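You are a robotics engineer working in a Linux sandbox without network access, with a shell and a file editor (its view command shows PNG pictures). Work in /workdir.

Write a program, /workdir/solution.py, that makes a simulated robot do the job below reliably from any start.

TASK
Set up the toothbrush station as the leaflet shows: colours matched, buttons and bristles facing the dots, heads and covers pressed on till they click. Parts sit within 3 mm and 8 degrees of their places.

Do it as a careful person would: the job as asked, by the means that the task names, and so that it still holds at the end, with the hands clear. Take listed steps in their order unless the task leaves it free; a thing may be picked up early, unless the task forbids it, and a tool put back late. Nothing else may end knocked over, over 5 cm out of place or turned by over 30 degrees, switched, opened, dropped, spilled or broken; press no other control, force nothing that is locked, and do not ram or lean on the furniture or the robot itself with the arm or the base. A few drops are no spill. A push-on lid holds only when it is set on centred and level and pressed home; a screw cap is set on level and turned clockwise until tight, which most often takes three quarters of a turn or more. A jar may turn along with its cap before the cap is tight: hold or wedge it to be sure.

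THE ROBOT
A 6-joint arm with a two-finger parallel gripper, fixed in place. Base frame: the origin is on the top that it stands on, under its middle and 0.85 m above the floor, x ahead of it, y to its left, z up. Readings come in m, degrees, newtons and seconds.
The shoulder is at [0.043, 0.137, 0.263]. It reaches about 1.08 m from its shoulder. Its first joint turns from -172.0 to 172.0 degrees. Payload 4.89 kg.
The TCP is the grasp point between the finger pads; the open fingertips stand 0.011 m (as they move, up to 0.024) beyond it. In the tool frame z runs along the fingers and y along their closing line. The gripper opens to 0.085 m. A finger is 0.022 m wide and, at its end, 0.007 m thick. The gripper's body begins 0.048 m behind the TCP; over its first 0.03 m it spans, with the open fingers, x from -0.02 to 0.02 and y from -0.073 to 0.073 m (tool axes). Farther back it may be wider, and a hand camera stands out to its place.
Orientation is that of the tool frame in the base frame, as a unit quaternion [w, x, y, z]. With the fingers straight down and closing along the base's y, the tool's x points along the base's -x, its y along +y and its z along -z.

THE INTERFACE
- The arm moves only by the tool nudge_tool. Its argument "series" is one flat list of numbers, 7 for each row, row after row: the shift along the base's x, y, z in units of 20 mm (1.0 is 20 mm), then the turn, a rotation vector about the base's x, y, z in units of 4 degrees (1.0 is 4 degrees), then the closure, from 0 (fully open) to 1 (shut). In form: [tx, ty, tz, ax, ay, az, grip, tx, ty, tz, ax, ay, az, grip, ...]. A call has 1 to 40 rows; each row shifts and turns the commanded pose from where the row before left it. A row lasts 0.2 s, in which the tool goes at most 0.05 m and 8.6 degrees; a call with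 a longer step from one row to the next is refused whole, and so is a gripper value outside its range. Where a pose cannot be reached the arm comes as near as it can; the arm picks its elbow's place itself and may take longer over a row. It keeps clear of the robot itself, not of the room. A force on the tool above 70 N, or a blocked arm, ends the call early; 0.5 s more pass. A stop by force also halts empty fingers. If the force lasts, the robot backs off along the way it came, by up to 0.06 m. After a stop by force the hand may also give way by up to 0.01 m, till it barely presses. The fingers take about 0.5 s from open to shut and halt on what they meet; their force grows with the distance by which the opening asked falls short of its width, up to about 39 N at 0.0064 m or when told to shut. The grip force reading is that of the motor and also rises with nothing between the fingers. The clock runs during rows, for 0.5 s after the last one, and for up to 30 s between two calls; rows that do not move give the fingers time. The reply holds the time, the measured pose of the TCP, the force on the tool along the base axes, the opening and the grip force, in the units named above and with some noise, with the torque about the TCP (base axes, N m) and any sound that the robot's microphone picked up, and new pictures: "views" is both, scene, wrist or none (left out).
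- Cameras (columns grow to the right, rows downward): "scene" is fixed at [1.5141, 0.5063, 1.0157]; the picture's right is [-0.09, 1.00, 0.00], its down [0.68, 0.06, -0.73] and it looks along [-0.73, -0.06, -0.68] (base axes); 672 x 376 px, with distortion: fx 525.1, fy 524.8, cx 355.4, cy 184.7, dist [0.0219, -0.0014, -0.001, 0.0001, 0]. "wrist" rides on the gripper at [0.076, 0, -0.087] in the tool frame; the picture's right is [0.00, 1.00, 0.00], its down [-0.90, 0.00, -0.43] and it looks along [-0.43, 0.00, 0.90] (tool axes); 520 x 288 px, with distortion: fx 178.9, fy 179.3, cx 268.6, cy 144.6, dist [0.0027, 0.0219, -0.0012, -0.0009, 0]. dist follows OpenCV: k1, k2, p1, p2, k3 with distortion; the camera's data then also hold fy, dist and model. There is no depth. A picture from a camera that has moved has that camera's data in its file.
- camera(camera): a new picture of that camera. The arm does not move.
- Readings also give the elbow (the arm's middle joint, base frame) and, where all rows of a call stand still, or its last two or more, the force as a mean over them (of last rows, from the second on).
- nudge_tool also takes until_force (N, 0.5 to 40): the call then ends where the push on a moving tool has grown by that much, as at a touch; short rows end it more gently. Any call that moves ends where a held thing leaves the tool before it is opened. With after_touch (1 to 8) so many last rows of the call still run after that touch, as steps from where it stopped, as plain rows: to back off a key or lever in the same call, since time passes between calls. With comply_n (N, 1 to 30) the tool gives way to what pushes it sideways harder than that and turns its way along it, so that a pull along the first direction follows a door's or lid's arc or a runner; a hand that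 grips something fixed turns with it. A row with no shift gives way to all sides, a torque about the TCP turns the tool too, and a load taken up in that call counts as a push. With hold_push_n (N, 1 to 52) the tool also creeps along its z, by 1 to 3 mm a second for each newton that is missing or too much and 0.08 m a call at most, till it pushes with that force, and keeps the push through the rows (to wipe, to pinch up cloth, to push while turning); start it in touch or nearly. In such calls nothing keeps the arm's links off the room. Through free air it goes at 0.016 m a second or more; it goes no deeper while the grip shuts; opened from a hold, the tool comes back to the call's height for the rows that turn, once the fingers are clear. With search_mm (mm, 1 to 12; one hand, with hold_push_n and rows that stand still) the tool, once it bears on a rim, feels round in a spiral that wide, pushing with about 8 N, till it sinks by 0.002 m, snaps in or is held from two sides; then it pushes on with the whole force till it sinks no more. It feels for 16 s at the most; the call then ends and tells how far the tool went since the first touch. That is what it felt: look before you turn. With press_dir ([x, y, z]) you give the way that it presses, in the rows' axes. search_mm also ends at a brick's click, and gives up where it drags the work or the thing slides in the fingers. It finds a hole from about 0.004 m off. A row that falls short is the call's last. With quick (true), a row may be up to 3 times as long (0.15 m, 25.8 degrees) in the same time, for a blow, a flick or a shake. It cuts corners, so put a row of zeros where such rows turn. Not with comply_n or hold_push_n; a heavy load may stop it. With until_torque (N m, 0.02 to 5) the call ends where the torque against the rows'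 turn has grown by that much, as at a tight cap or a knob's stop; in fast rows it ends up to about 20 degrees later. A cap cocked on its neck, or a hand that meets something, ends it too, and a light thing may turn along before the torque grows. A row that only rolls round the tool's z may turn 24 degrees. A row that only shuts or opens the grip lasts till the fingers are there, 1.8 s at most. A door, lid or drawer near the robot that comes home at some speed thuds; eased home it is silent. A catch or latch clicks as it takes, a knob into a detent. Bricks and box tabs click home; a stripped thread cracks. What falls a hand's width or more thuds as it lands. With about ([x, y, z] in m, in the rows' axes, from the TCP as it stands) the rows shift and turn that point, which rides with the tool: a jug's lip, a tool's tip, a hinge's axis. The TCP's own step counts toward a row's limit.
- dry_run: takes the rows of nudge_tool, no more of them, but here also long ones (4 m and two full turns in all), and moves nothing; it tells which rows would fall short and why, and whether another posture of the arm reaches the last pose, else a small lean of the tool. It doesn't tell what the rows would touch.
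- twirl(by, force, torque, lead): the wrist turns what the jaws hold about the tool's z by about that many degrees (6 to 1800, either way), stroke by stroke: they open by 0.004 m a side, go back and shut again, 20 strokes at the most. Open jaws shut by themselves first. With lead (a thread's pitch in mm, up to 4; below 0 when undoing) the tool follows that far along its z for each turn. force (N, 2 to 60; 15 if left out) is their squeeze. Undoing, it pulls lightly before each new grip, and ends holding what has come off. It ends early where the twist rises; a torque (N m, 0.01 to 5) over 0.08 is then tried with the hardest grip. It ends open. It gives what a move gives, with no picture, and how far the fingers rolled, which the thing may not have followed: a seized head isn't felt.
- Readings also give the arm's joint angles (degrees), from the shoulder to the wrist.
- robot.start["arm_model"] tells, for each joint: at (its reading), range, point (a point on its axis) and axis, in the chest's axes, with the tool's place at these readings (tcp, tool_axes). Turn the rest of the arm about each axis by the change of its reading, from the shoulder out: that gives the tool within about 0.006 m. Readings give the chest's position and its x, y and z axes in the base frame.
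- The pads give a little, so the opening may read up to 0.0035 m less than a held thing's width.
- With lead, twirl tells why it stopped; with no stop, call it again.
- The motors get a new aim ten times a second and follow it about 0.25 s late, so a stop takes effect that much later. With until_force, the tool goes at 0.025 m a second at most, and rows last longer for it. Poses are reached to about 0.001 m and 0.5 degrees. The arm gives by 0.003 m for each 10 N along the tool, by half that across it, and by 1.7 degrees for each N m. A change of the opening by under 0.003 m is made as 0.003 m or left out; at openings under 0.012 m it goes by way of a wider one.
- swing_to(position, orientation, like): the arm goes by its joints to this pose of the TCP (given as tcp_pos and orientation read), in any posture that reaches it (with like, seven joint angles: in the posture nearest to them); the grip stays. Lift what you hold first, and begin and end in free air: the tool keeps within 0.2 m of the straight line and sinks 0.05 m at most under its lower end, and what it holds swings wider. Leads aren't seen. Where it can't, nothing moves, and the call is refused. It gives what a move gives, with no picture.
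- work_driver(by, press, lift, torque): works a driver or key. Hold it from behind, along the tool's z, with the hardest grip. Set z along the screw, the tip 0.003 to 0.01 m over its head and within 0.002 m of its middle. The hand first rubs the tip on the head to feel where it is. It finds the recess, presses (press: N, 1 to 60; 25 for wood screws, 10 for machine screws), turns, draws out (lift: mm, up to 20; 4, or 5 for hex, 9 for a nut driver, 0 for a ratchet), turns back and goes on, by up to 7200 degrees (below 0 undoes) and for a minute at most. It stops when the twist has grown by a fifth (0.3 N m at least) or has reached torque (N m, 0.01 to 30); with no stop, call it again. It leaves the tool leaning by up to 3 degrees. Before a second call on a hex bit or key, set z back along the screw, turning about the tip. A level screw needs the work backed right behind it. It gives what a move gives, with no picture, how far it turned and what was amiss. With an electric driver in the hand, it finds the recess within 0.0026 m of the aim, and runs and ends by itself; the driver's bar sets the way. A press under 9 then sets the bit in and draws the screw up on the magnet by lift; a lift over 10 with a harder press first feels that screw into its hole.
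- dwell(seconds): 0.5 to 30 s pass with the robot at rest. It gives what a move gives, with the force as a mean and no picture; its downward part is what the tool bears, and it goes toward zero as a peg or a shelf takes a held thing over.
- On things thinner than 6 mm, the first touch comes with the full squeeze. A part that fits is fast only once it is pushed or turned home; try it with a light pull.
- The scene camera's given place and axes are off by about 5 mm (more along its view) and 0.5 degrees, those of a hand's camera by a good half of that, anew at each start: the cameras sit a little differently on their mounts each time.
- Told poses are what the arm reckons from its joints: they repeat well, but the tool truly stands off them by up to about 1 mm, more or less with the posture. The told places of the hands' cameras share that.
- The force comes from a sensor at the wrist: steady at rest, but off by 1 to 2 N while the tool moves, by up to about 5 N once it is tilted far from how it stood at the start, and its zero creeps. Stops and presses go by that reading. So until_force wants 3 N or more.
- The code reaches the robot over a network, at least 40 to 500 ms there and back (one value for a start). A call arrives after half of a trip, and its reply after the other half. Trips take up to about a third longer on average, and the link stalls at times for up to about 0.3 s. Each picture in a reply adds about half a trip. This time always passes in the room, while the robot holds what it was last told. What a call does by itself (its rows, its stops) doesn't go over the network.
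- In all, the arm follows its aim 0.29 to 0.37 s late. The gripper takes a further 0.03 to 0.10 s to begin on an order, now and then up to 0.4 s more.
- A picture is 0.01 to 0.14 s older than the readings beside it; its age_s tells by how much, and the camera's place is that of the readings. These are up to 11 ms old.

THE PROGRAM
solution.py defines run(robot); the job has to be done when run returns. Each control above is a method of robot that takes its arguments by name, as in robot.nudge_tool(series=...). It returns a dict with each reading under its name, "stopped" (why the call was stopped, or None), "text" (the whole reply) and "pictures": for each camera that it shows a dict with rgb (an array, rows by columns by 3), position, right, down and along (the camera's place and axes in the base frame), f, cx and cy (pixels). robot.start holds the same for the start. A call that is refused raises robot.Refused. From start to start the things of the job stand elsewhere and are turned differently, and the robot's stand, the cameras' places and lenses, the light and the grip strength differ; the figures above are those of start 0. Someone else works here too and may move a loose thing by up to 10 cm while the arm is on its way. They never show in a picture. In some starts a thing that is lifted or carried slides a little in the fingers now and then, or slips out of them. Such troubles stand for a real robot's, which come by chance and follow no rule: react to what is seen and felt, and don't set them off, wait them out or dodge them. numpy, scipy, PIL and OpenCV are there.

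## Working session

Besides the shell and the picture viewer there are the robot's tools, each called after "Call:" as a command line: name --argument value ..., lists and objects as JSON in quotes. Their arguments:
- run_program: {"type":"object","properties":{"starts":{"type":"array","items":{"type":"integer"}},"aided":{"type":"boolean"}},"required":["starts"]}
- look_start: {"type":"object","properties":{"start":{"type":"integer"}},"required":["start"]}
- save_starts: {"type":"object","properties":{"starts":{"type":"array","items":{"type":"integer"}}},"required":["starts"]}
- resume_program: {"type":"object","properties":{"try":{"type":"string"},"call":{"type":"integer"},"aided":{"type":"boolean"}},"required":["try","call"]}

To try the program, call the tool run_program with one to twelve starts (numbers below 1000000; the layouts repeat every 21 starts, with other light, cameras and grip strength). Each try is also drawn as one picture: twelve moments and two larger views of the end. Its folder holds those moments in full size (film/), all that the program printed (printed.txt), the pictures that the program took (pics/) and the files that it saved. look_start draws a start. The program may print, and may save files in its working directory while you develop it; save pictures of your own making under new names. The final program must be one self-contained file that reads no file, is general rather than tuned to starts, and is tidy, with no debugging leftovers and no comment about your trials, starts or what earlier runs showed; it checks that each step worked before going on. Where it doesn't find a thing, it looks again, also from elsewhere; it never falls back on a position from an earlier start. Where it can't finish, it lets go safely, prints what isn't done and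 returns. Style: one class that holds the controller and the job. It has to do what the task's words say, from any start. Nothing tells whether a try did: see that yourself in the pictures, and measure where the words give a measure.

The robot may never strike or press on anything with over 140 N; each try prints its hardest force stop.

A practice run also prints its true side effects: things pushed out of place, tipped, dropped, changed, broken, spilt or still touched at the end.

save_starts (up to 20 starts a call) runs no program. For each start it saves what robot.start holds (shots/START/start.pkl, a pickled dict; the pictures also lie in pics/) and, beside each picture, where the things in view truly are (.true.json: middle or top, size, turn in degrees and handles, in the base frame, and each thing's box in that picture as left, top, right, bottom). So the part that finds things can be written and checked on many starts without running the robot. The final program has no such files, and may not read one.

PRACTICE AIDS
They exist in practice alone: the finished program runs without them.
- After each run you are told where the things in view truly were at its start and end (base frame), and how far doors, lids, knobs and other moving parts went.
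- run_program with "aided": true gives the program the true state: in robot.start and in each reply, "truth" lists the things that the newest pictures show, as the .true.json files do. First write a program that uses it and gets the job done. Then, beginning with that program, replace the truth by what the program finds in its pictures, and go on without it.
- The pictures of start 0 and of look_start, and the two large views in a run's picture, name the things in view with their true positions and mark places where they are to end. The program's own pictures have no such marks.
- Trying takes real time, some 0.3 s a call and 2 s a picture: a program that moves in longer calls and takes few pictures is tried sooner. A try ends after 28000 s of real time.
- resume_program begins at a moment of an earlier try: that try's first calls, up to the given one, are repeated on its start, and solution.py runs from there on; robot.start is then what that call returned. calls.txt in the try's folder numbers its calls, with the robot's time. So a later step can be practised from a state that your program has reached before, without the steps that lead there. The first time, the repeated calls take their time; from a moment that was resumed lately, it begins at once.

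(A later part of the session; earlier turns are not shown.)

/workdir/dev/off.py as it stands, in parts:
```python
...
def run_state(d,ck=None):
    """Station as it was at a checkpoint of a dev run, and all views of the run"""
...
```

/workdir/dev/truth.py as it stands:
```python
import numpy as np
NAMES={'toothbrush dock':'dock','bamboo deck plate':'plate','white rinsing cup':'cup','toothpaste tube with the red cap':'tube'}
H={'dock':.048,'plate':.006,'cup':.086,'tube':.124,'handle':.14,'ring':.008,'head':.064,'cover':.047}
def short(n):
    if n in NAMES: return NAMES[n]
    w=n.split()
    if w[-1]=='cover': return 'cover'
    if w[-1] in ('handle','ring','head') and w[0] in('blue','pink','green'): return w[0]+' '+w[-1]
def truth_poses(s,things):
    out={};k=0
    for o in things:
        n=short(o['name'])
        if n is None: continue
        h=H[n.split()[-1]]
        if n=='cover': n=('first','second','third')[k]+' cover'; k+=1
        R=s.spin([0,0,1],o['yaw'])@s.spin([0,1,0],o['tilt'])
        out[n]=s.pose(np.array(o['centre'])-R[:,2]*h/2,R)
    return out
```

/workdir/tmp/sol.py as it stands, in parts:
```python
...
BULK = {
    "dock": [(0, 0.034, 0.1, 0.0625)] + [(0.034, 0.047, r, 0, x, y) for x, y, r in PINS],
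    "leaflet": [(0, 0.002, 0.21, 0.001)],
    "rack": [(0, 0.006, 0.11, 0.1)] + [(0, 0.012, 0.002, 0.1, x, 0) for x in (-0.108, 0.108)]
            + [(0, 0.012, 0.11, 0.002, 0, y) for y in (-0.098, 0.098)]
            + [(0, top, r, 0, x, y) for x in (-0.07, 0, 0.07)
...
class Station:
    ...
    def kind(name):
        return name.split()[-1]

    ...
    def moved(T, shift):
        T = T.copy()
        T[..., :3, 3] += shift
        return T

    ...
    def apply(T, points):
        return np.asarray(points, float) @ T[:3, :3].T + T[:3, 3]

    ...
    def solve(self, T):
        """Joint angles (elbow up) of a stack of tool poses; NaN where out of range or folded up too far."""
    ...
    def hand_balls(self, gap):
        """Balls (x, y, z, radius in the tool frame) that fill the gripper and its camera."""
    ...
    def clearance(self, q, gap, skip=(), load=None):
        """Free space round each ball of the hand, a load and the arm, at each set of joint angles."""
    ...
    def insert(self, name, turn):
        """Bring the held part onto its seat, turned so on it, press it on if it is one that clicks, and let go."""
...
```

```bash
cd /workdir && cat src/30_vision.py && cat dev/foot_dev.py
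```

```text
    def balance(self, views):
        """Take the worktop, the brightest wide thing in view, for white."""
        rgb = np.concatenate([view.rgb.reshape(-1, 3) for view in views[:2]])
        light = self.linear(rgb[rgb.max(1) < 250])
        light = light[light.sum(1) > np.percentile(light.sum(1), 80)]
        self.white = np.median(light / light[:, 1:2], axis=0)

    @staticmethod
    def linear(rgb):
        return (rgb.astype(np.float32) / 255) ** 2.2

    def project(self, view, points):
        """Pixels of points; far outside the picture for what the camera cannot see."""
        eye = view.told @ self.mount
        local = (points - eye[:3, 3]) @ eye[:3, :3]
        depth = np.maximum(local[..., 2], 1e-3)
        x, y = np.clip(local[..., 0] / depth, -3, 3), np.clip(local[..., 1] / depth, -3, 3)
        k1, k2, p1, p2, k3 = view.dist
        r = x * x + y * y
        gain = 1 + r * (k1 + r * (k2 + r * k3))
        pixels = np.stack([x * gain + 2 * p1 * x * y + p2 * (r + 2 * x * x),
                           y * gain + p1 * (r + 2 * y * y) + 2 * p2 * x * y], -1) * view.focal + view.centre
        return np.where(local[..., 2:] > 0.02, pixels, -1e3)

    @staticmethod
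    def sample(image, pixels, outside=0.0):
        grid = pixels.astype(np.float32).reshape(-1, pixels.shape[-2], 2)
        values = cv2.remap(image, grid, None, cv2.INTER_LINEAR, borderValue=outside)
        return values.reshape(pixels.shape[:-1] + image.shape[2:])

    def layer(self, view, key):
        """A map worked out from a picture, kept for further use."""
        if key not in view.maps:
            what, _, paint = key.partition(" ")
            view.maps[key] = np.float32(getattr(self, what + "_map")(view, paint))
        return view.maps[key]

    def light_map(self, view, blur):
        light = self.linear(view.rgb) / self.white
        return cv2.GaussianBlur(light / np.percentile(light[..., 1], 85), (0, 0), float(blur))

    def free_map(self, view, what):
        """Where the hand, or its load, leaves the view free."""
        free = np.ones(view.rgb.shape[:2], np.float32)
        balls = self.hand_balls(view.gap) if what == "hand" else view.load
        if balls is not None:
            centres = self.apply(view.tool, balls[:, :3])
            eye = view.told @ self.mount
            depths = (centres - eye[:3, 3]) @ eye[:3, 2]
            for pixel, depth, radius in zip(self.project(view, centres), depths, balls[:, 3]):
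                if depth > 0.04 and radius < 0.04:
                    cv2.circle(free, tuple(int(v) for v in pixel), int(view.focal[0] * (radius + 0.003) / depth + 2), 0, -1)
        return free

    def match_map(self, view, paint):
        """How much each pixel looks like a paint, from 0 to 1."""
        if paint == "cover":
            return cv2.morphologyEx(self.layer(view, "match clear"), cv2.MORPH_OPEN, np.ones((5, 5)))
        light = self.layer(view, "light 1.3" if paint == "clear" else "light 0.6") + 0.012
        a, b = np.log(light[..., 0] / light[..., 1]), np.log(light[..., 2] / light[..., 1])
        ramp = lambda value, low, high: np.clip((value - low) / (high - low), 0, 1)
        if paint == "dark":
            return ramp(-light[..., 1], -0.42, -0.26) * ramp(-np.hypot(a, b), -0.8, -0.5)
        if paint == "shade":
            return ramp(np.log(light[..., 1]), -3.5, 0.3)
        if paint == "pale":
            return ramp(light[..., 1], 0.15, 0.35) * ramp(-np.hypot(a - 0.02, b + 0.03), -0.2, -0.1)
        if paint == "clear":
            plausible = ramp(b, -0.08, 0.0) * ramp(-b, -0.36, -0.26) * ramp(a, -0.42, -0.3) * ramp(light[..., 1], 0.22, 0.34)
            unclipped = ramp(-cv2.GaussianBlur(np.float32(view.rgb[..., 0]), (0, 0), 1.3), -252, -248)
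            return ramp(-a - 0.7 * b, 0.0, 0.11) * ramp(-a, 0.02, 0.08) * plausible * unclipped
        hue, least, _ = PAINTS[paint]
        off = np.abs(self.wrap(np.degrees(np.arctan2(b, a)) - hue))
        return ramp(np.hypot(a, b), 0.6 * least, 1.3 * least) * ramp(-off, -26, -16)

    def edge_map(self, view, paint):
        """A map that drops at the border of a paint."""
        tone = cv2.GaussianBlur(self.layer(view, "light 0.1") ** (1 / 2.2), (0, 0), 0.6)
        if paint.startswith("not "):
            return -self.layer(view, "edge " + paint[4:])
        if paint == "clear":
            return np.dstack([self.layer(view, "match clear"), 2.2 * np.log(tone[..., 1] + 0.02)])
        if paint in PAINTS:
            return tone @ np.float32(PAINTS[paint][2])
        return tone.mean(2) * (-1 if paint == "dark" else 1)

    # -------------------------------------------------------------- part outlines

    def lathe(self, rows, place=np.eye(4), box=None):
        """Edges of a turned or box-like shape. A row is (z, radius or half sizes, paint of the face that follows)."""
        corners = [np.r_[np.broadcast_to(size, 2), z] for z, size, _ in rows]
        profile, paints, sharp = [], [], []
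        for a, b, (_, _, paint) in zip(corners, corners[1:], rows):
            n = int(np.ceil(max(abs(b[2] - a[2]) / 0.003, 1)))
            profile += list(np.linspace(a, b, n, endpoint=False))
            paints += [paint] * n
            sharp += [True] + [False] * (n - 1)
        profile, paints = np.array(profile + corners[-1:]), np.array(paints)
        if box:
            u, v = (np.linspace(-1, 1, n, endpoint=False) for n in box)
            loop = np.vstack([np.c_[u, -u ** 0], np.c_[v ** 0, v], np.c_[-u, u ** 0], np.c_[-v ** 0, -v]])
        else:
            angles = np.linspace(0, 2 * np.pi, 40, endpoint=False)
            loop = np.c_[np.cos(angles), np.sin(angles)]
        here = self.apply(place, profile[:, None] * np.c_[loop, np.ones(len(loop))])
        ahead = np.roll(here, -1, 1)
        centre = (here[:-1] + here[1:] + ahead[:-1] + ahead[1:]) / 4
        normal = self.unit(np.cross(ahead[:-1] - here[1:], ahead[1:] - here[:-1]))
        paint = np.repeat(paints[:, None], len(loop), 1)
        faces = (centre, normal, paint)
        lengthwise = [(here[:-1] + here[1:]) / 2, here[1:] - here[:-1],
                      *(np.stack([f, np.roll(f, 1, 1)], 2) for f in faces)]
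        round_it = [part[sharp[1:]] for part in [(here + ahead)[1:-1] / 2, (ahead - here)[1:-1],
                                                 *(np.stack([f[:-1], f[1:]], 2) for f in faces)]]
        edges = [np.concatenate([a.reshape(-1, *a.shape[2:]), b.reshape(-1, *b.shape[2:])])
                 for a, b in zip(lengthwise, round_it)]
        return edges, (np.linalg.inv(place), profile, bool(box))

    def shapes(self, name):
        """The painted shapes of a part. No edge is taken from a face painted '' or from beside one painted 'mute'."""
        kind, colour = self.kind(name), name.split()[0]
        at = lambda x, y, z=0.0: self.pose([x, y, z])
        facing = lambda y, z, lean=0.0: self.pose([0, y, z], self.spin([1, 0, 0], 90 - lean))
        slab = lambda half, z, paint, side: [(0, 0, "mute"), (0, half, side), (z, half, paint), (z, 0, "")]
        label = lambda half, paint: [(0, half, ""), (0.0001, half, paint), (0.0001, 0, "")]
        bore = lambda r, z, depth, paint, wall: [(z, r + 0.003, paint), (z, r, wall), (z - depth, r, "")]
        if kind == "dock":
            return [self.lathe(slab((0.0998, 0.0623), 0.034, "dark", "mute"), box=(30, 20))] + [
                self.lathe(bore(r, 0.034, 0.002, "bright", ""), at(x, y)) for x, y, r in WELLS.values()]
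        if kind == "plate":
            return [self.lathe(slab((0.1, 0.0625), 0.006, "wood", "mute"), box=(30, 20))] + [
                self.lathe(bore(r, 0.006, 0.003, "wood", "mute"), at(x, y)) for x, y, r in WELLS.values()]
        if kind in ("rack", "tray"):
            return [self.lathe(slab(BULK[kind][0][2:], 0.011, "dark", "dark"), box=(30, 24))]
        if kind == "leaflet":
            return [self.lathe(slab((0.056, 0.035), 0.0002, "wood", ""), LEAFLET @ at(*LEAFLET_PANEL), box=(16, 10))]
        if kind == "cup":
            return [self.lathe([(0, 0, "any"), (0, 0.0245, "any"), (0.0858, 0.0285, "bright"), (0.0858, 0.0255, ""),
                                (0.004, 0.0215, ""), (0.004, 0, "")])]
        if kind == "tube":
            return [self.lathe([(0, 0, ""), (0, 0.0138, "mute"), (0.016, 0.0138, "red"), (0.0285, 0.0138, "any"),
                                (0.05, (0.0159, 0.0132), "any"), (0.08, (0.0184, 0.0097), "any"),
                                (0.1, (0.02, 0.0053), "any"), (0.125, (0.0215, 0.0004), "any"), (0.125, 0, "")]),
                    self.lathe(label((0.012, 0.018), "red"), facing(-0.0114, 0.0655, 6.8), box=(8, 12))]
        if kind == "handle":
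            return [self.lathe([(0, 0, ""), (0, 0.012, ""), (0.003, 0.0132, "mute"), (0.028, 0.0133, colour),
                                (0.076, 0.0131, colour), (0.095, 0.0124, colour), (0.1122, 0.0104, colour),
                                (0.1122, 0.0059, ""), (0.121, 0.0059, ""), (0.121, 0.0017, ""), (0.14, 0.0017, ""),
                                (0.14, 0, "")]),
                    self.lathe(label((0.0056, 0.0225), "not " + colour), facing(-0.0111, 0.068), box=(4, 14))]
        if kind == "ring":
            return [self.lathe([(0, 0.008, colour), (0, 0.01, ""), (0.008, 0.01, colour), (0.008, 0.0063, ""),
                                (0, 0.0063, colour), (0, 0.008, "")])]
        if kind == "head":
            return [self.lathe([(0, 0, ""), (0, 0.0068, ""), (0.0035, 0.0068, colour), (0.0162, 0.0068, "any"),
                                (0.02, 0.0068, "any"), (0.038, 0.0035, "any"), (0.049, 0.0034, ""), (0.052, 0.0034, ""),
                                (0.052, 0, "")]),
                    self.lathe(slab(0.0063, 0.005, "", ""), facing(0.0037, 0.0576)),
                    self.lathe([(0, 0, ""), (0, 0.0056, colour), (0.0058, 0.0056, colour), (0.0058, 0, "")],
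                               facing(-0.0013, 0.0576))]
        return [self.lathe([(0, 0, "clear"), (0, 0.0125, "clear"), (0.042, 0.0129, "clear"), (0.045, 0.0117, "clear"),
                            (0.047, 0.009, "clear"), (0.047, 0, "")])]

    def model(self, name):
        if name not in self.models:
            edges, bodies = zip(*self.shapes(name))
            self.models[name] = [np.concatenate(parts) for parts in zip(*edges)], bodies
        return self.models[name]

    def inside(self, name, points):
        """Which points, in the part's frame, lie within its round shapes."""
        hit = np.zeros(points.shape[:-1], bool)
        for inverse, profile, is_box in [] if name in ("dock", "plate") else self.model(name)[1]:
            if is_box:
                continue
            p = self.apply(inverse, points)
            top = np.argmax(profile[:, 2]) + 1
            within = lambda wall, margin: sum((p[..., k] / np.maximum(
                np.interp(p[..., 2], wall[:, 2], wall[:, k], 0, 0) + margin, 1e-6)) ** 2 for k in (0, 1)) < 1
            hollow = within(profile[:top - 1:-1], 0.0003) if self.kind(name) in ("ring", "cup") else False
            hit |= within(profile[:top], -0.0004) & ~np.array(hollow)
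        return hit

    def outline(self, name, T, view):
        """The borders of a part's paints that a picture should show: points, pixels, outward directions, paints."""
        points, tangents, centres, normals, paints = self.model(name)[0]
        eye = (view.told @ self.mount)[:3, 3]
        local_eye = self.apply(np.linalg.inv(T), eye)
        front = np.einsum("nkj,nj->nk", normals, local_eye - points) > 0
        shown = np.where(front, paints, "")
        rank = (shown != "") * 1 + ((shown != "") & (shown != "any"))
        keep = np.flatnonzero((shown[:, 0] != shown[:, 1]) & (shown != "mute").all(1))
        side = rank[keep].argmax(1)
        points, tangents, paints = points[keep], self.unit(tangents[keep]), shown[keep, side]
        inward = self.unit(centres[keep, side] - points)
        rays = points[:, None] + self.unit(local_eye - points)[:, None] * np.geomspace(0.0015, 0.09, 16)[:, None]
        hidden = self.inside(name, rays).any(1)
        hidden |= (self.distance(self.apply(T, rays[:, ::2]), (name, "rack", "tray", "clutter")) < -0.0015).any(1)
        pixels, along, within = (self.project(view, self.apply(T, points + d)) for d in (0, 2e-4 * tangents, 2e-4 * inward))
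        outward = self.unit((along - pixels)[:, ::-1] * [1, -1])
        outward *= np.sign(((pixels - within) * outward).sum(1))[:, None]
        points = self.apply(T, points)
        in_tool = self.apply(np.linalg.inv(view.tool), points)
        free = (np.abs(in_tool[:, 1]) < view.gap / 2 + 0.001) & (in_tool[:, 2] > -0.025) & (name == self.held)
        if len(points):
            free |= self.sample(self.layer(view, "free hand"), pixels) > 0.99
            free &= (self.sample(self.layer(view, "free load"), pixels) > 0.99) | (name == self.held)
        use = free & ~hidden & (pixels > 5).all(1) & (pixels < np.array(view.rgb.shape[1::-1]) - 6).all(1)
        use &= np.linalg.norm(along - pixels, axis=1) > 0.25 * 2e-4 * view.focal[0] / np.linalg.norm(points - eye, axis=1)
        return points[use], pixels[use], outward[use], paints[use]

    # -------------------------------------------------------------------- fitting

    def find_edges(self, view, pixels, outward, paints, reach):
        """How far out (pixels) each border really lies, and how far that can be trusted."""
        steps = np.arange(-reach - 1, reach + 1.01, 0.5)
        grid = pixels[:, None] + steps[:, None] * outward[:, None]
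        sideways = outward[:, None, ::-1] * [1, -1]
        offsets, trust = np.zeros(len(pixels)), np.zeros(len(pixels))
        for paint in set(paints):
            these = paints == paint
            image = self.layer(view, "edge " + paint)
            values = sum(self.sample(image, grid[these] + k * sideways[these]) for k in (-1, 0, 1)) / 3
            drop = values[:, :-2] - values[:, 2:]
            if paint == "any":
                drop = np.abs(drop)
            elif paint == "clear":
                drop = np.maximum(drop[..., 0] + 0.02, 0) * (0.03 + np.minimum(np.abs(drop[..., 1]), 0.15))
            best = np.clip((drop * np.exp(-0.5 * (steps[1:-1] / (reach + 0.5)) ** 2)).argmax(1), 1, drop.shape[1] - 2)
            before, peak, after = (drop[np.arange(len(best)), best + k] for k in (-1, 0, 1))
            fine = np.clip((before - after) / np.minimum(2 * (before + after - 2 * peak), -1e-9), -1, 1)
            offsets[these] = steps[best + 1] + 0.5 * fine
            floor = {"clear": 0.003, "bright": 0.008}.get(paint, 0.015)
            trust[these] = np.clip(peak / max(0.6 * np.median(peak), floor), 0, 1) ** 2 * (0.4 if paint == "any" else 1)
        return offsets, trust

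    def fit(self, parts, views, reach=0.005, calibrate=False):
        """Fit outlines to pictures. parts: name -> (pose, axes, leeway along and about these axes).

        Gives each name its pose, the share of its outline that was found, and the number of outline points."""
        names = list(parts)
        poses = {name: parts[name][0].copy() for name in names}
        leeway = np.concatenate([np.array(parts[name][2]) * np.repeat([1, np.pi / 180], 3) for name in names]
                                + [[0.004] * 3 + [0.007] * 3] * calibrate)
        total, shares = np.zeros(len(leeway)), {}
        for narrow in (1, 1, 0.7, 0.5, 0.35, 0.25, 0.2, 0.15):
            rows, offsets, weights, scales = [], [], [], []
            for k, name in enumerate(names):
                axes, found = parts[name][1], []
                pivot = self.middle(name, poses[name])
                for view in views:
                    points, pixels, outward, paints = self.outline(name, poses[name], view)
                    if len(points) < 4:
                        continue
                    eye = view.told @ self.mount
                    pull = np.stack([((self.project(view, points + d) - pixels) * outward).sum(1)
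                                     for d in 1e-5 * np.eye(3)], 1) / 1e-5
                    span = np.round(2 * max(narrow * reach * np.median(np.linalg.norm(pull, axis=1)), 2)) / 2
                    offset, trust = self.find_edges(view, pixels, outward, paints, span)
                    row = np.zeros((len(points), len(leeway)))
                    row[:, 6 * k:6 * k + 6] = np.hstack([pull @ axes, np.cross(points - pivot, pull) @ axes])
                    if calibrate:
                        row[:, -6:] = -np.hstack([pull @ eye[:3, :3], np.cross(points - eye[:3, 3], pull) @ eye[:3, :3]])
                    rows.append(row * leeway)
                    offsets.append(offset)
                    weights.append(trust * min(1, 60 / len(points)))
                    scales.append(np.full(len(points), 0.3 * span))
                    found.append((np.abs(offset) < 1.1) & (trust > 0.2))
                count = sum(map(len, found))
                shares[name] = (np.concatenate(found).mean() if count >= 20 else 0.0), count
            if not rows:
                break
            rows, offsets, weights, scales = map(np.concatenate, (rows, offsets, weights, scales))
            step = np.zeros(len(leeway))
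            for k in range(6):
                weight = weights / (1 + ((offsets - rows @ step) / (scales * max(1, 4 - 1.5 * k))) ** 2)
                step = np.linalg.solve(rows.T @ (rows * weight[:, None]) + np.eye(len(step)),
                                       rows.T @ (offsets * weight) - total)
            total += step
            step = (step * leeway).reshape(-1, 6)
            for name, move in zip(names, step):
                axes, pivot = parts[name][1], self.middle(name, poses[name])
                turn = Rotation.from_rotvec(axes @ move[3:]).as_matrix()
                poses[name] = self.pose(pivot + axes @ move[:3] - turn @ pivot, turn) @ poses[name]
            if calibrate:
                self.mount = self.mount @ self.pose(step[-1, :3], Rotation.from_rotvec(step[-1, 3:]).as_matrix())
        return {name: SimpleNamespace(pose=poses[name], share=shares[name][0], count=shares[name][1]) for name in names}

    def middle(self, name, T):
        return self.apply(T, [0, 0, max(row[1] for row in BULK[self.kind(name)]) / 2])

    def refine(self, name, T, views, leeway, axes=np.eye(3), reach=0.005):
        return self.fit({name: (T, axes, leeway)}, views, reach)[name]


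import sys, os, time, pickle, copy, traceback
sys.path.insert(0, '/workdir/dev')
from devtools import *
from truth import truth_poses, short, H


class Dev(Station):
    def __init__(s, robot):
        s.log = open('dev.log', 'w'); s.true = {}; s.kept = []; s.raw = []; s.notes = []
        super().__init__(robot)
        s.learn(robot.start, 'start')

    def say(s, *a):
        print(f"[{s.robot.n} {s.reading['time_s']:.0f}s]", *a, file=s.log, flush=True)

    def learn(s, reply, why=''):
        s.fresh = set()
        for o in reply.get('truth') or []:
            n = short(o['name'])
            if n is None: continue
            c = np.array(o['centre'])
            if n == 'cover':
                known = [k for k in s.true if k.startswith('cover')]
                free = [k for k in known if k not in s.fresh]
                if why == 'start' or len(known) < 3 and min([np.linalg.norm(s.true[k][0] - c) for k in known] + [1]) > .02: n = f'cover{len(known)}'
                else:
                    n = min(free, key=lambda k: np.linalg.norm(s.true[k][0] - c))
                    if np.linalg.norm(s.true[n][0] - c) > .004 and getattr(s, 'lastcover', None) in free: n = s.lastcover
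            if n in s.true and np.linalg.norm(s.true[n][0] - c) > .004 and n != getattr(s, 'touched', None) and not (n.startswith('cover') and 'cover' in str(getattr(s, 'touched', ''))):
                s.say('!!! MOVED', n, (s.true[n][0] * 1000).round(), '->', (c * 1000).round(), o['yaw'], o['tilt']); s.notes.append('moved ' + n)
            s.true[n] = c, o['yaw'], o['tilt']; s.fresh.add(n)

    def err(s, name, T):
        k = s.kind(name)
        if k not in H: return ''
        m = s.apply(T, [0, 0, H[k] / 2])
        keys = [q for q in s.true if q.startswith('cover')] if k == 'cover' else [name] * (name in s.true)
        if not keys: return ''
        key = min(keys, key=lambda q: np.linalg.norm(s.true[q][0] - m)); c, yaw, tilt = s.true[key]
        if k == 'cover': s.nearcover = key
        y = '' if k in ROUND else f' y{s.wrap(s.heading(T) - yaw):.0f}'
        return f"err{((m - c) * 1000).round(1)}{y} t{s.tilt(T):.0f}/{tilt}" + ('' if key in s.fresh else ' (old)')

    def snap(s):
        r = s.robot.camera(camera='wrist'); s.learn(r); v = s.view_of(r['pictures']['wrist'])
        w = copy.copy(v); w.maps = {}; w.n = s.robot.n; w.truth = r.get('truth'); w.held = s.held; w.in_hand = s.in_hand; s.kept.append(w)
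        return v

    def keep(s, tag):
        d = {k: v for k, v in s.__dict__.items() if k not in ('robot', 'models', 'log', 'kept')}
        pickle.dump(d, open(f'ck_{s.robot.n}.pkl', 'wb')); s.say('== ck', tag)
        pickle.dump(s.kept, open(f'views_{s.robot.n}.pkl', 'wb')); s.kept = []

    def survey(s):
        if s.calibrated: return True
        super().survey(); s.say('mount', d6(s, s.mount, np.eye(4)), 'bench', s.bench[:3, 3], s.heading(s.bench))
        for n, T in s.poses.items(): s.say('  found', n, s.err(n, T))
        return True

    def persist(s, step, *part):
        if not part: return super().persist(step)
        if part[0] in s.done and step.__name__ == 'install': s.done.remove(part[0]); return
        s.keep(step.__name__ + ' ' + part[0]); super().persist(step, *part)

    def detect(s, name, views, area):
        f = super().detect(name, views, area)
        if f is None or s.done or name == 'leaflet': s.say('detect', name, f and (round(f.share, 2), f.count, s.err(name, f.pose)))
        return f

    def fit_camera(s, views):
        r = super().fit_camera(views); s.say('camera', len(views), round(r, 2), d6(s, s.mount, np.eye(4))); return r

    def orient(s, name, T, views):
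        f = super().orient(name, T, views)
        if sys._getframe(1).f_code.co_name in ('locate', 'true_up'): s.say('locate', name, len(views), f'share {f.share:.2f} n{f.count} margin {f.margin:.2f}', s.err(name, f.pose))
        return f

    def examine(s, name, views):
        r = super().examine(name, views); f = s.lastfit
        if not r or not getattr(s, 'quiet', 0): s.say('examine', name, len(views), f'share {f.share:.2f} n{f.count}', s.err(name, f.pose))
        return r

    def refine(s, *a, **k):
        s.lastfit = super().refine(*a, **k); return s.lastfit

    def gone(s, name, view):
        r = super().gone(name, view)
        if r or s.lastfit.share < .4 and s.lastfit.count > 40: s.say('gone?', name, r, f'share {s.lastfit.share:.2f} n{s.lastfit.count}')
        return r

    def off_seat(s, name):
        r = super().off_seat(name)
        if r[0] < .015: s.say('off seat', name, f'{r[0] * 1000:.1f}mm {r[1]:.1f}deg')
        return r

    def take(s, name, grasp, views):
        s.touched = name; s.err(name, s.poses[name])
        if 'cover' in name: s.lastcover = getattr(s, 'nearcover', None)
        s.say('take', name, grasp.style[1] * 1000, round(grasp.style[0], 3), grasp.style[2:]); super().take(name, grasp, views); s.say('  gap', s.gap, s.reading['finger_force'])

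    def twist(s, name, deg):
        s.touched = name; s.say('twist', name, round(deg, 1)); s.notes.append('twist'); super().twist(name, deg)

    def search(s):
        s.say('search', s.lost); s.notes.append('search ' + ','.join(s.lost)); s.quiet = True
        try: super().search()
        finally: s.quiet = False

    def trace(s, what, name, *a):
        if what == 'load':
            f = a[0]; s.say('load', name, 'kept', s.err(name, s.tool @ s.in_hand), '| fit', s.err(name, f.pose), f'share {f.share:.2f} n{f.count}')
        elif what == 'SETBACK': s.say('SETBACK', a[0], s.sounds); s.notes.append(str(a[0])[:90])
        elif what == 'push': s.say('push', a[0], s.sounds, f'z{s.tool[2, 3] * 1000:.1f}', s.reading.get('mean force'), s.reading['stopped'] or '')
        elif what == 'touch': s.say('touch', name, f'{a[0] * 1000:.1f}')
        else: s.say(what, name, *a); s.notes.append(what)

    def verdict(s):
        s.touched = 'cover'; r = s.robot.camera(camera='scene'); s.learn(r)
        if 'dock' not in s.true: return
        s.learn(s.robot.camera(camera='wrist'))
        c, yaw, _ = s.true['dock']; D = s.upright(c * [1, 1, 0], yaw); out = []
        for n in ORDER:
            k = s.kind(n); x, y, _ = WELLS.get(n if k not in ('ring', 'head', 'cover') else s.carrier(n), (0, 0, 0))
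            want = s.apply(D, [x, y, SEATS[k][1] + .014 * (SEATS[k][0] != 'dock') + H[k] / 2])
            key = min((q for q in s.true if q.startswith('cover')), key=lambda q: np.linalg.norm(s.true[q][0] - want)) if k == 'cover' else n
            c, yw, tl = s.true[key]; e = np.linalg.norm(c - want) * 1000; a = 0 if k in ROUND else s.wrap(yw - yaw)
            out.append(f"{n[0] + k[:3]} {e:.1f}" + (f"/{a:.0f}" if k not in ROUND else '') + (f" t{tl}" if tl > 1 else '') + ('!!' if e > 2.9 or abs(a) > 7 or tl > 7 else ''))
        s.say('VERDICT', ' | '.join(out)); print(' | '.join(out))


def run(robot):
    s = Dev(Logged(robot))
    if os.path.exists('/workdir/tmp/resume.txt') and robot.start['time_s'] > 0:
        restore(s, open('/workdir/tmp/resume.txt').read().strip()); s.robot.n = 1000
    try:
        s.run()
    except Exception:
        s.say(traceback.format_exc()); print(traceback.format_exc()[-600:])
    s.keep('end'); s.verdict(); print('notes', s.notes, 'cpu', round(time.process_time()))
```

```bash
cd /workdir && cat dev/off.py dev/ed.py && ls runs | tail -30 && ls runs/024_start60 | head -20
```

```text
import sys,pickle,glob,os,time,importlib.util,numpy as np,cv2
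sys.path.insert(0,'/workdir/dev')
from truth import *
np.set_printoptions(precision=4,suppress=True,linewidth=170)
src=''.join(open(f).read() for f in sorted(glob.glob('/workdir/src/*.py')))
open(f'/workdir/tmp/sol.{os.getpid()}','w').write(src); os.replace(f'/workdir/tmp/sol.{os.getpid()}','/workdir/tmp/sol.py'); sys.path.insert(0,'/workdir/tmp')
import sol
class Fake:
    def __init__(s,start): s.start=start
def load(n):
    D=pickle.load(open(f'/workdir/runs/009_start{n}/data.pkl','rb'))
    st=pickle.load(open(f'/workdir/shots/{n}/start.pkl','rb'))
    s=sol.Station(Fake(st)); s.bench=D['bench']; D['P']=truth_poses(s,D['truth'])
    return s,D
SETS=(3,5,6,8,11,12,13,14)
def grid(ims,cols,out='/workdir/tmp/a.png'):
    h=max(i.shape[0] for i in ims); w=max(i.shape[1] for i in ims)
    ims=[cv2.copyMakeBorder(i if i.ndim==3 else np.dstack([i]*3),0,h-i.shape[0],0,w-i.shape[1],0) for i in ims]
    while len(ims)%cols: ims.append(np.zeros_like(ims[0]))
    cv2.imwrite(out,np.vstack([np.hstack(ims[i:i+cols]) for i in range(0,len(ims),cols)])[:,:,::-1])
def crop(im,c,r,sc):
    im=cv2.copyMakeBorder(im,300,300,300,300,0); x,y=int(c[0])+300,int(c[1])+300
    return cv2.resize(im[y-r:y+r,x-r:x+r],None,fx=sc,fy=sc,interpolation=cv2.INTER_CUBIC)
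def overlay(s,name,T,v,r=45,sc=4,c=None):
    c=s.project(v,s.middle(name,T)) if c is None else c
    im=crop(v.rgb,c,r,sc); P,px,n,pt=s.outline(name,T,v)
    for p,k in zip(px,pt):
        q=((p-[int(c[0])-r,int(c[1])-r]+.5)*sc-.5); cv2.circle(im,(int(q[0]*16),int(q[1]*16)),14,(255,255,0) if k!='any' else (255,0,0),-1,cv2.LINE_AA,4)
    return im
FLAT=(.02,.02,.0002,.1,.1,10)
def calib(s,D):
    s.balance(D["high"]); s.poses=dict(D['P'])
    vs=D['cal']+D['over'][1:3]+D['plate']
    r=s.fit({k:(D['P'][k],np.eye(3),FLAT) for k in('dock','plate')},vs,0.009,True)
    r=s.fit({k:(r[k].pose,np.eye(3),FLAT) for k in('dock','plate')},vs,0.003,True)
    for v in sum((v for v in D.values() if isinstance(v,list) and v and hasattr(v[0],'maps')),[]): v.maps={}
    return r
def err(s,T,G):
    return np.r_[(T[:3,3]-G[:3,3])*1000,s.wrap(s.heading(T)-s.heading(G)),s.tilt(T)]
def run_state(d,ck=None):
    """Station as it was at a checkpoint of a dev run, and all views of the run"""
    n=int(d.split('start')[-1].strip('/'))%21
    st=pickle.load(open(f'/workdir/shots/{n}/start.pkl','rb')); s=sol.Station(Fake(st))
    num=lambda f:int(f.split('_')[-1][:-4])
    cks=sorted(glob.glob(d+'/ck_*.pkl'),key=num); k=cks[0] if ck is None else f'{d}/ck_{ck}.pkl'
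    stand=s.fixtures['stand']; lim=s.limits; s.__dict__.update(pickle.load(open(k,'rb'))); s.fixtures['stand']=stand; s.calibrated='tray' in s.poses; s.limits=lim
    V=sum((pickle.load(open(f,'rb')) for f in sorted(glob.glob(d+'/views_*.pkl'),key=num)),[])
    return s,V
def locates(d,kinds):
    """(name, views, true pose) of each logged locate"""
    import re
    s,V=run_state(d); out=[]
    for l in open(d+'/dev.log'):
        m=re.match(r'\[(\d+) \d+s\] locate (.*?) (\d) share',l)
        if m and s.kind(m.group(2)) in kinds:
            vs=[v for v in V if v.n<=int(m.group(1))][-int(m.group(3)):]; name=m.group(2)
            P=truth_poses(s,vs[-1].truth)
            if name in P: out.append((name,vs,P[name],l.strip()))
    return s,out
def sub(f,a,b,all=False):
    f='/workdir/'+(f if '/' in f else 'src/'+f+'.py'); t=open(f).read(); assert t.count(a)>=1,(f,a)
    assert all or t.count(a)==1,(f,a,t.count(a))
    open(f,'w').write(t.replace(a,b))
def method(f,name,new):
    """replace a whole method (with decorators kept) by new text"""
    import re
    f='/workdir/'+(f if '/' in f else 'src/'+f+'.py'); t=open(f).read(); m=re.search(r'    def %s\(.*?(?=\n    (def |@|# ---)|\Z)'%name,t,re.S); assert m,name
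    open(f,'w').write(t[:m.start()]+new.strip('\n')+('\n' if new.strip() else '')+t[m.end()+(0 if new.strip() else 1):])
019_start28
019_start5
019_start9
020_start19
021_start22
021_start26
021_start32
021_start35
021_start36
021_start37
021_start38
021_start39
021_start40
021_start41
021_start46
021_start49
022_start49
023_start39
024_start43
024_start45
024_start47
024_start51
024_start53
024_start54
024_start56
024_start57
024_start60
024_start62
024_start67
024_start70
calls.log
calls.txt
ck_123.pkl
ck_158.pkl
ck_207.pkl
ck_234.pkl
ck_259.pkl
ck_286.pkl
ck_326.pkl
ck_357.pkl
ck_387.pkl
ck_421.pkl
ck_453.pkl
ck_484.pkl
ck_513.pkl
ck_540.pkl
ck_568.pkl
ck_572.pkl
ck_59.pkl
ck_861.pkl
```

```bash
cd /workdir; for d in runs/024_*; do echo "== $d"; awk '/== ck locate plate/{f=1} f' $d/dev.log | grep -E "locate|twist|SETBACK|VERDICT|ADRIFT" | cut -c1-150 | head -12; done
```

```text
== runs/024_start43
[478 1178s] == ck locate plate
[482 1190s] locate plate 2 share 0.72 n247 margin 0.24 err[-0.9  0.8 -0.1] y-0 t0/0
[487 1203s] locate blue handle 2 share 0.79 n242 margin 0.14 err[ 0.4 -0.2 -1.2] y3 t0/0
[491 1210s] locate pink handle 2 share 0.72 n252 margin 0.16 err[ 0.4  0.2 -0.6] y0 t0/0
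[495 1218s] locate green handle 2 share 0.71 n240 margin 0.10 err[-0.4 -0.1 -1.1] y-0 t1/0
[501 1235s] locate tube 3 share 0.74 n386 margin 0.15 err[ 0.1  0.7 -0.9] y-1 t0/0
[505 1246s] VERDICT ppla 1.0/0 | ccup 1.1 | ttub 1.4/1 | bhan 1.3/1 | phan 0.8/-1 | ghan 1.3/2 | brin 1.3 | prin 0.8 | grin 1.3 | bhea 1.3/1 | phea 0.
== runs/024_start45
[891 1937s] == ck locate plate
[895 1952s] locate plate 2 share 0.66 n247 margin 0.20 err[-0.   1.5  0.1] y-0 t0/0
[900 1963s] locate blue handle 2 share 0.76 n241 margin 0.13 err[ 0.8  0.2 -0.7] y-0 t0/0
[904 1971s] locate pink handle 2 share 0.82 n233 margin 0.19 err[ 1.1 -0.4 -0.6] y0 t0/0
[908 1979s] locate green handle 2 share 0.86 n224 margin 0.20 err[ 0.5  1.4 -0.4] y-1 t0/0
[914 1994s] locate tube 3 share 0.71 n360 margin 0.12 err[-0.5  1.4  0. ] y1 t0/0
[917 2000s] VERDICT ppla 0.0/0 | ccup 0.7 | ttub 0.9/0 | bhan 0.9/2 | phan 0.5/2 | ghan 0.3/1 | brin 0.9 | prin 1.4 | grin 0.3 | bhea 1.2/0 | phea 1.4
== runs/024_start47
== runs/024_start51
[471 1063s] == ck locate plate
[475 1077s] locate plate 2 share 0.64 n248 margin 0.14 err[-0.6  0.1  0.3] y-0 t0/0
[480 1086s] locate blue handle 2 share 0.75 n242 margin 0.12 err[-1.1 -1.  -0.9] y-1 t0/0
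[484 1093s] locate pink handle 2 share 0.81 n231 margin 0.18 err[-0.5 -0.8 -0.5] y-1 t0/0
[488 1101s] locate green handle 2 share 0.86 n223 margin 0.19 err[-0.4 -1.  -0.4] y-1 t0/0
[494 1115s] locate tube 3 share 0.78 n372 margin 0.17 err[-0.1 -0.4 -0. ] y-1 t0/0
[497 1120s] VERDICT ppla 1.4/0 | ccup 0.6 | ttub 2.0/0 | bhan 0.6/2 | phan 1.8/-1 | ghan 1.3/0 | brin 1.6 | prin 1.4 | grin 1.3 | bhea 0.6/0 | phea 1.
== runs/024_start53
[595 1292s] == ck locate plate
[599 1301s] locate plate 2 share 0.65 n251 margin 0.25 err[-1.1 -0.   0.2] y1 t0/0
[604 1312s] locate blue handle 2 share 0.78 n230 margin 0.11 err[-0.4 -0.5  0.1] y0 t1/0
[608 1320s] locate pink handle 2 share 0.79 n244 margin 0.10 err[ 0.2 -1.   7.3] y-0 t2/0
[612 1327s] locate green handle 2 share 0.87 n223 margin 0.19 err[ 0.1 -0.6  0.1] y-1 t1/0
[618 1340s] locate tube 3 share 0.82 n364 margin 0.16 err[-0.1  0.3  0.1] y0 t0/0
[621 1344s] VERDICT ppla 1.4/0 | ccup 1.3 | ttub 1.1/0 | bhan 1.5/3 | phan 0.6/1 | ghan 1.0/1 | brin 0.7 | prin 0.6 | grin 1.0 | bhea 1.5/2 | phea 0.6
== runs/024_start54
[524 1236s] == ck locate plate
[528 1249s] locate plate 2 share 0.76 n246 margin 0.27 err[-0.5 -1.  -0.1] y0 t0/0
[533 1266s] locate blue handle 2 share 0.84 n219 margin 0.18 err[ 0.  -0.5 -0.7] y-2 t1/0
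[537 1274s] locate pink handle 2 share 0.73 n227 margin 0.14 err[ 0.8 -1.  -1.1] y-3 t0/0
[537 1274s] twist second cover 4.9
[551 1310s] locate pink handle 2 share 0.90 n205 margin 0.20 err[-0.6 -1.  -0.6] y-1 t0/0
[555 1318s] locate green handle 2 share 0.83 n239 margin 0.18 err[-1.5 -0.6 -0.7] y-1 t1/0
[561 1337s] locate tube 3 share 0.74 n392 margin 0.14 err[-0.1 -0.4 -0.4] y0 t0/0
[564 1343s] VERDICT ppla 1.0/0 | ccup 1.5 | ttub 0.6/4 | bhan 1.0/2 | phan 0.4/2 | ghan 1.0/4 | brin 1.0 | prin 0.4 | grin 0.9 | bhea 0.5/1 | phea 0.4
== runs/024_start56
[565 1159s] == ck locate plate
[569 1171s] locate plate 2 share 0.60 n237 margin 0.14 err[ 0.4 -0.7  0.1] y-1 t0/0
[575 1188s] locate blue handle 2 share 0.78 n237 margin 0.14 err[ 0.1 -0.4 -0.7] y0 t1/0
[579 1196s] locate pink handle 2 share 0.80 n222 margin 0.20 err[-0.2 -0.4 -0.5] y-2 t0/0
[583 1204s] locate green handle 2 share 0.80 n239 margin 0.17 err[-0.3 -0.3 -0.1] y-1 t1/0
[589 1220s] locate tube 3 share 0.70 n366 margin 0.15 err[ 0.8 -0.3  0.2] y-1 t0/0
[592 1225s] VERDICT ppla 1.0/0 | ccup 1.2 | ttub 1.0/1 | bhan 1.7/1 | phan 1.0/-2 | ghan 0.8/0 | brin 1.7 | prin 1.0 | grin 0.8 | bhea 0.7/0 | phea 0.
== runs/024_start57
[509 1136s] == ck locate plate
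[513 1147s] locate plate 2 share 0.85 n250 margin 0.35 err[0.  0.5 0.1] y0 t0/0
[519 1163s] locate blue handle 2 share 0.87 n245 margin 0.12 err[0.2 0.5 7.3] y-1 t0/0
[523 1170s] locate pink handle 2 share 0.76 n220 margin 0.10 err[ 0.6  0.  -1.6] y1 t1/0
[527 1177s] locate green handle 2 share 0.72 n235 margin 0.12 err[ 0.1  0.5 -1.5] y0 t1/0
[533 1189s] locate tube 3 share 0.65 n384 margin 0.14 err[ 0.1  0.8 -0.2] y-1 t0/0
[536 1197s] VERDICT ppla 1.0/0 | ccup 1.2 | ttub 0.5/1 | bhan 1.3/3 | phan 0.6/2 | ghan 1.3/2 | brin 1.3 | prin 1.6 | grin 1.3 | bhea 2.2/1 | phea 0.6
== runs/024_start60
[568 1271s] == ck locate plate
[572 1282s] locate plate 2 share 0.74 n242 margin 0.20 err[-0.3  0.3  0.2] y-1 t0/0
[577 1297s] locate blue handle 2 share 0.95 n188 margin 0.00 err[0.7 0.8 7.1] y137 t0/0
[577 1297s] twist first cover -140.9
[594 1349s] locate blue handle 2 share 0.67 n156 margin 0.00 err[1.2 0.9 5.2] y-152 t0/0
[594 1349s] twist first cover -74.8
[608 1390s] locate blue handle 2 share 0.76 n189 margin 0.01 err[-1.  -0.6  7.3] y-12 t0/0
[608 1390s] twist first cover -140.4
[624 1442s] locate blue handle 2 share 0.94 n142 margin 0.00 err[0.8 0.7 5. ] y-127 t0/0
[624 1442s] twist first cover 113.4
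[641 1489s] locate blue handle 2 share 0.75 n174 margin 0.04 err[-1.2  0.   6.8] y8 t1/0
[641 1489s] twist first cover -122.7
== runs/024_start62
[488 1059s] == ck locate plate
[492 1070s] locate plate 2 share 0.72 n236 margin 0.18 err[-0.8  0.7 -0.1] y0 t0/0
[498 1085s] locate blue handle 2 share 0.89 n206 margin 0.10 err[-0.6 -0.3 -0.3] y-0 t0/0
[502 1096s] locate pink handle 2 share 0.71 n237 margin 0.07 err[-0.1 -0.6 -0.5] y-1 t0/0
[506 1106s] locate green handle 2 share 0.75 n232 margin 0.12 err[ 0.  -1.  -0.8] y-1 t1/0
[506 1106s] twist third cover 4.2
[521 1139s] locate green handle 2 share 0.80 n223 margin 0.13 err[-0.4  0.1 -0.5] y0 t1/0
[527 1149s] locate tube 3 share 0.72 n325 margin 0.10 err[-0.5  0.3  0.1] y-0 t0/0
[531 1160s] VERDICT ppla 1.0/0 | ccup 0.9 | ttub 1.3/1 | bhan 0.7/3 | phan 0.6/2 | ghan 0.9/1 | brin 0.7 | prin 0.8 | grin 0.9 | bhea 0.7/2 | phea 0.6
== runs/024_start67
[514 1140s] == ck locate plate
[518 1150s] locate plate 2 share 0.75 n261 margin 0.29 err[0.8 0.1 0. ] y0 t0/0
[523 1165s] locate blue handle 2 share 0.82 n217 margin 0.13 err[-0.1 -1.3 -0.7] y-1 t0/0
[527 1172s] locate pink handle 2 share 0.79 n243 margin 0.09 err[ 0.5 -0.8  6.9] y0 t2/0
[531 1179s] locate green handle 2 share 0.88 n224 margin 0.20 err[ 0. -1. -1.] y-2 t0/0
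[537 1191s] locate tube 3 share 0.77 n350 margin 0.12 err[ 0.2 -0.7 -0.1] y-1 t0/0
[540 1196s] VERDICT ppla 1.0/0 | ccup 0.6 | ttub 0.3/1 | bhan 0.2/1 | phan 0.3/1 | ghan 0.6/1 | brin 0.2 | prin 0.3 | grin 0.5 | bhea 1.2/0 | phea 0.3
== runs/024_start70
[510 1176s] == ck locate plate
[514 1186s] locate plate 2 share 0.55 n255 margin 0.20 err[ 0.  -0.3  0.2] y-0 t0/0
[527 1219s] locate plate 2 share 0.68 n210 margin 0.27 err[ 1.  -0.   0.1] y-2 t0/0
[533 1236s] locate blue handle 2 share 0.88 n238 margin 0.12 err[-0.2  0.4  6.7] y1 t1/0
[537 1244s] locate pink handle 2 share 0.79 n202 margin 0.14 err[ 0.4  0.4 -1.5] y1 t0/0
[541 1253s] locate green handle 2 share 0.79 n200 margin 0.10 err[-0.3  0.3 -0. ] y1 t0/0
[547 1270s] locate tube 3 share 0.70 n342 margin 0.13 err[ 0.6  0.8 -0.8] y0 t0/0
[550 1279s] VERDICT ppla 1.0/0 | ccup 1.8 | ttub 0.8/1 | bhan 1.7/0 | phan 0.9/0 | ghan 1.1/0 | brin 1.7 | prin 0.9 | grin 0.1 | bhea 1.7/0 | phea 0.9
```

```bash
cd /workdir && grep -nE "^\[(69[0-9]|7[0-3][0-9]) " runs/024_start60/dev.log | cut -c1-170 | head -30; cat dev/devtools.py; grep -E "^(71[5-9]|72[0-4])\b" runs/024_start60/calls.log | cut -c1-330
```

```text
242:[706 1682s] locate blue handle 2 share 0.84 n135 margin 0.01 err[2.1 2.2 4. ] y-121 t0/0
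243:[706 1682s] twist first cover 114.2
244:[721 1736s] ADRIFT [ 3.3  1.1 14.7]
245:[723 1738s] !!! MOVED dock [687. -41.  24.] -> [690. -34.  24.] -152.0 0
246:[723 1738s] !!! MOVED plate [688. -41.  37.] -> [690. -33.  37.] -152.0 0
247:[723 1738s] !!! MOVED blue handle [729.  15.  84.] -> [734.  23.  84.] -121.0 6
248:[723 1738s] !!! MOVED blue ring [730.  15. 130.] -> [739.  21. 130.] 51.0 6
249:[723 1738s] !!! MOVED pink handle [674. -10.  84.] -> [674.  -3.  84.] -151.0 0
250:[723 1738s] !!! MOVED pink ring [674. -10. 130.] -> [674.  -3. 130.] 19.0 0
251:[723 1738s] !!! MOVED cup [734. -50.  57.] -> [738. -39.  57.] -3.0 0
252:[723 1738s] !!! MOVED tube [657. -84.  76.] -> [662. -79.  76.] -151.0 0
253:[723 1738s] !!! MOVED blue head [729.  16. 166.] -> [743.  21. 166.] -126.0 8
254:[723 1738s] !!! MOVED pink head [674. -10. 166.] -> [674.  -3. 166.] -153.0 0
255:[724 1742s] ADRIFT [ -4.2  -1.4 -14.3]
256:[726 1743s] !!! MOVED blue handle [734.  23.  84.] -> [729.  25.  84.] -119.0 0
257:[726 1743s] !!! MOVED blue ring [739.  21. 130.] -> [729.  24. 130.] 62.0 0
258:[726 1743s] !!! MOVED blue head [743.  21. 166.] -> [747.  34. 163.] -115.0 41
259:[726 1743s] locate blue handle 2 share 0.71 n151 margin 0.00 err[-4.5 -3.6  5.9] y4 t1/0
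260:[726 1743s] twist first cover -41.5
261:[732 1761s] SETBACK the first cover is not in the hand ['heard: snap', 'heard: pop']
262:[735 1766s] search set()
263:[737 1769s] !!! MOVED blue head [747.  34. 163.] -> [739.  44. 163.] -76.0 41
import numpy as np,pickle,time,sys
from truth import *
np.set_printoptions(precision=1,suppress=True,linewidth=200)
def setup(s,P):
    s.poses=P; hd=round(s.heading(P['plate'])/45)*45; c=sum(P[k+' ring'][:3,3] for k in ('blue','pink','green'))/3; B=s.upright([0,0,0],hd)
    v=(c@B[:3,1]+P['plate'][:3,3]@B[:3,1])/2+0.085; u=(P['plate'][:3,3]@B[:3,0]+c@B[:3,0])/2-0.675
    s.bench=s.upright(s.apply(B,[u,v,0]),hd)
    s.fixtures['leaflet']=[(s.bench@s.pose([.68,.165,.135],s.spin([1,0,0],-26)),np.array([.225,.015,.16]),False)]
    s.fixtures['clutter']=[(s.bench@s.pose([.3,.25,.08]),np.array([.17,.16,.08]),False)]
    P['tray']=P['plate']@s.pose([.042,.035,0]); P['tray'][2,3]=0
    P['rack']=s.upright(c*[1,1,0],s.heading(P['blue ring']))@s.pose([0,.06,0]); P['dock'][2,3]=0
def d6(s,A,B):
    """A relative to B, mm and degrees, in B's axes"""
    from scipy.spatial.transform import Rotation
    D=np.linalg.inv(B)@A; return np.r_[D[:3,3]*1000,Rotation.from_matrix(D[:3,:3]).as_rotvec(degrees=True)]
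class Logged:
    def __init__(s,r): s.r=r; s.start=r.start; s.Refused=r.Refused; s.n=0; s.f=open('calls.log','w'); s.last=None
    def __getattr__(s,k):
        def call(**a):
            x=getattr(s.r,k)(**a); s.n+=1; s.last=x
            if k=='camera': print(s.n,'cam',file=s.f,flush=True); return x
            known=('time_s','tcp_pos','orient','ft_','finger_','joint','elbow','chest','mean force','stopped')
            extra=[l for l in x['text'].splitlines() if not l.startswith(known)]
            print(s.n,x['time_s'],len(a.get('series',[]))//7,{q:v for q,v in a.items() if q!='series'} or '',x['tcp_pos'],'F',x['ft_force'],x.get('mean force',''),'g',x['finger_gap'],x['finger_force'],(x['stopped'] or '')[:70],extra or '',file=s.f,flush=True)
            return x
        return call
def save(s,n,tag=''):
    pickle.dump({k:v for k,v in s.__dict__.items() if k not in('robot','models') and not callable(v)},open(f'ck_{n}.pkl','wb')); print(f'[{n}] {tag}')
def restore(s,path):
    d=pickle.load(open(path,'rb'))
    for k in('reading','tool','gap'): d.pop(k,None)
    s.__dict__.update(d)
715 1714.8 2  [0.7343, 0.0588, 0.2085] F [0.8, -0.8, -0.4] [0.61, -1.2, -0.4] g 0.0396 0.2  
716 1716.8 6  [0.73, 0.0678, 0.2268] F [0.5, -0.5, -1.2] [0.46, -0.78, -1.11] g 0.0396 0.1  
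717 1718.3 4  [0.7196, 0.0726, 0.2658] F [0.7, -0.4, -1.4]  g 0.0396 0.0  
718 1727.1 40  [0.7367, -0.0591, 0.4785] F [0.5, -0.1, -0.8]  g 0.0396 0.1  
719 1730.0 11  [0.7246, -0.0819, 0.5233] F [0.7, -0.5, -1.3] [0.66, -0.53, -1.12] g 0.0396 0.0  
720 1731.5 2  [0.7246, -0.0819, 0.5233] F [0.9, -0.6, -0.9] [0.73, -0.52, -1.2] g 0.0852 0.0  
721 1736.4 20  [0.748, 0.0187, 0.1917] F [1.8, 0.0, 31.4] [2.28, 0.67, 32.22] g 0.078 0.1  
722 1738.4 6  [0.7458, 0.0179, 0.183] F [2.5, 1.8, 43.3] [2.01, 1.59, 43.13] g 0.0752 0.0  
723 cam
724 1741.6 11  [0.775, 0.0455, 0.1439] F [-2.1, -1.3, 0.0] [-0.88, -0.74, 4.65] g 0.0852 0.1  ['heard: pop']
```

```bash
cd /workdir && cat > tmp/t60.py <<'E'
import sys; sys.path.insert(0,'/workdir/dev')
from off import *
s,V=run_state('runs/024_start60',572)
v=[v for v in V if v.n==723][0]
print(v.tool, v.gap)
for n in ('blue handle','first cover','second cover','third cover','pink handle','cup','tube'):
    T=s.poses[n]; top=s.apply(T,[0,0,sol.BULK[s.kind(n)][-1][1]])
    print(n, top, 'in tool', s.apply(np.linalg.inv(v.tool),top)*1000)
for dz in (0.03,0.02,0.01,0,-0.006):
    T=s.moved(v.tool,[0,0,dz]); c=s.clearance(s.solve(T[None]),0.085)[0]; b=s.hand_balls(0.085)
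    k=np.argsort(c)[:3]; print(dz,[(i,(c[i]*1000).round(1), (b[i]*1000).round() if i<len(b) else '') for i in k])
for o in v.truth: print(o['name'],o['centre'],o['tilt'])
E
python tmp/t60.py
```

```text
[[ 0.9678  0.0287 -0.2501  0.7458]
 [ 0.0308 -0.9995  0.0042  0.0179]
 [-0.2498 -0.0117 -0.9682  0.183 ]
 [ 0.      0.      0.      1.    ]] 0.0752
blue handle [0.7303 0.0129 0.1525] in tool [-7.4979  4.863  33.335 ]
first cover [0.7309 0.0125 0.205 ] in tool [-20.1023   4.6692 -17.6324]
second cover [ 0.6742 -0.0094  0.2055] in tool [-75.7656  24.9458  -4.0344]
third cover [ 0.6167 -0.0329  0.2057] in tool [-132.2061   46.8468   10.1269]
pink handle [ 0.6734 -0.0092  0.153 ] in tool [-63.4058  25.3767  46.9935]
cup [ 0.7322 -0.0514  0.0987] in tool [ 5.7352 69.8574 84.7884]
tube [ 0.6563 -0.0841  0.1382] in tool [-78.5873  99.8965  65.3172]
0.03 [(np.int64(0), np.float64(24.8), array([-8., 46.,  8.,  4.])), (np.int64(4), np.float64(26.4), array([ 0., 46.,  8.,  4.])), (np.int64(1), np.float64(26.9), array([-8., 46., -1.,  4.]))]
0.02 [(np.int64(0), np.float64(24.7), array([-8., 46.,  8.,  4.])), (np.int64(1), np.float64(25.1), array([-8., 46., -1.,  4.])), (np.int64(4), np.float64(26.4), array([ 0., 46.,  8.,  4.]))]
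0.01 [(np.int64(0), np.float64(24.8), array([-8., 46.,  8.,  4.])), (np.int64(1), np.float64(25.2), array([-8., 46., -1.,  4.])), (np.int64(2), np.float64(25.7), array([ -8.,  46., -10.,   4.]))]
0 [(np.int64(0), np.float64(24.8), array([-8., 46.,  8.,  4.])), (np.int64(1), np.float64(25.2), array([-8., 46., -1.,  4.])), (np.int64(2), np.float64(25.7), array([ -8.,  46., -10.,   4.]))]
-0.006 [(np.int64(23), np.float64(22.5), array([  0.,  12., -72.,  24.])), (np.int64(17), np.float64(23.5), array([-10.,  32., -54.,  10.])), (np.int64(48), np.float64(24.0), array([  0., -12., -72.,  24.]))]
toothbrush dock [0.69, -0.034, 0.024] 0
bamboo deck plate [0.69, -0.033, 0.037] 0
blue toothbrush handle [0.734, 0.023, 0.084] 6
blue name ring [0.739, 0.021, 0.13] 6
pink toothbrush handle [0.674, -0.003, 0.084] 0
pink name ring [0.674, -0.003, 0.13] 0
green toothbrush handle [0.619, -0.032, 0.084] 0
green name ring [0.619, -0.032, 0.13] 0
white rinsing cup [0.738, -0.039, 0.057] 0
toothpaste tube with the red cap [0.662, -0.079, 0.076] 0
blue brush head [0.743, 0.021, 0.166] 8
clear head cover [0.746, 0.021, 0.182] 9
pink brush head [0.674, -0.003, 0.166] 0
clear head cover [0.674, -0.003, 0.182] 0
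green brush head [0.619, -0.032, 0.166] 0
clear head cover [0.619, -0.032, 0.182] 0
```

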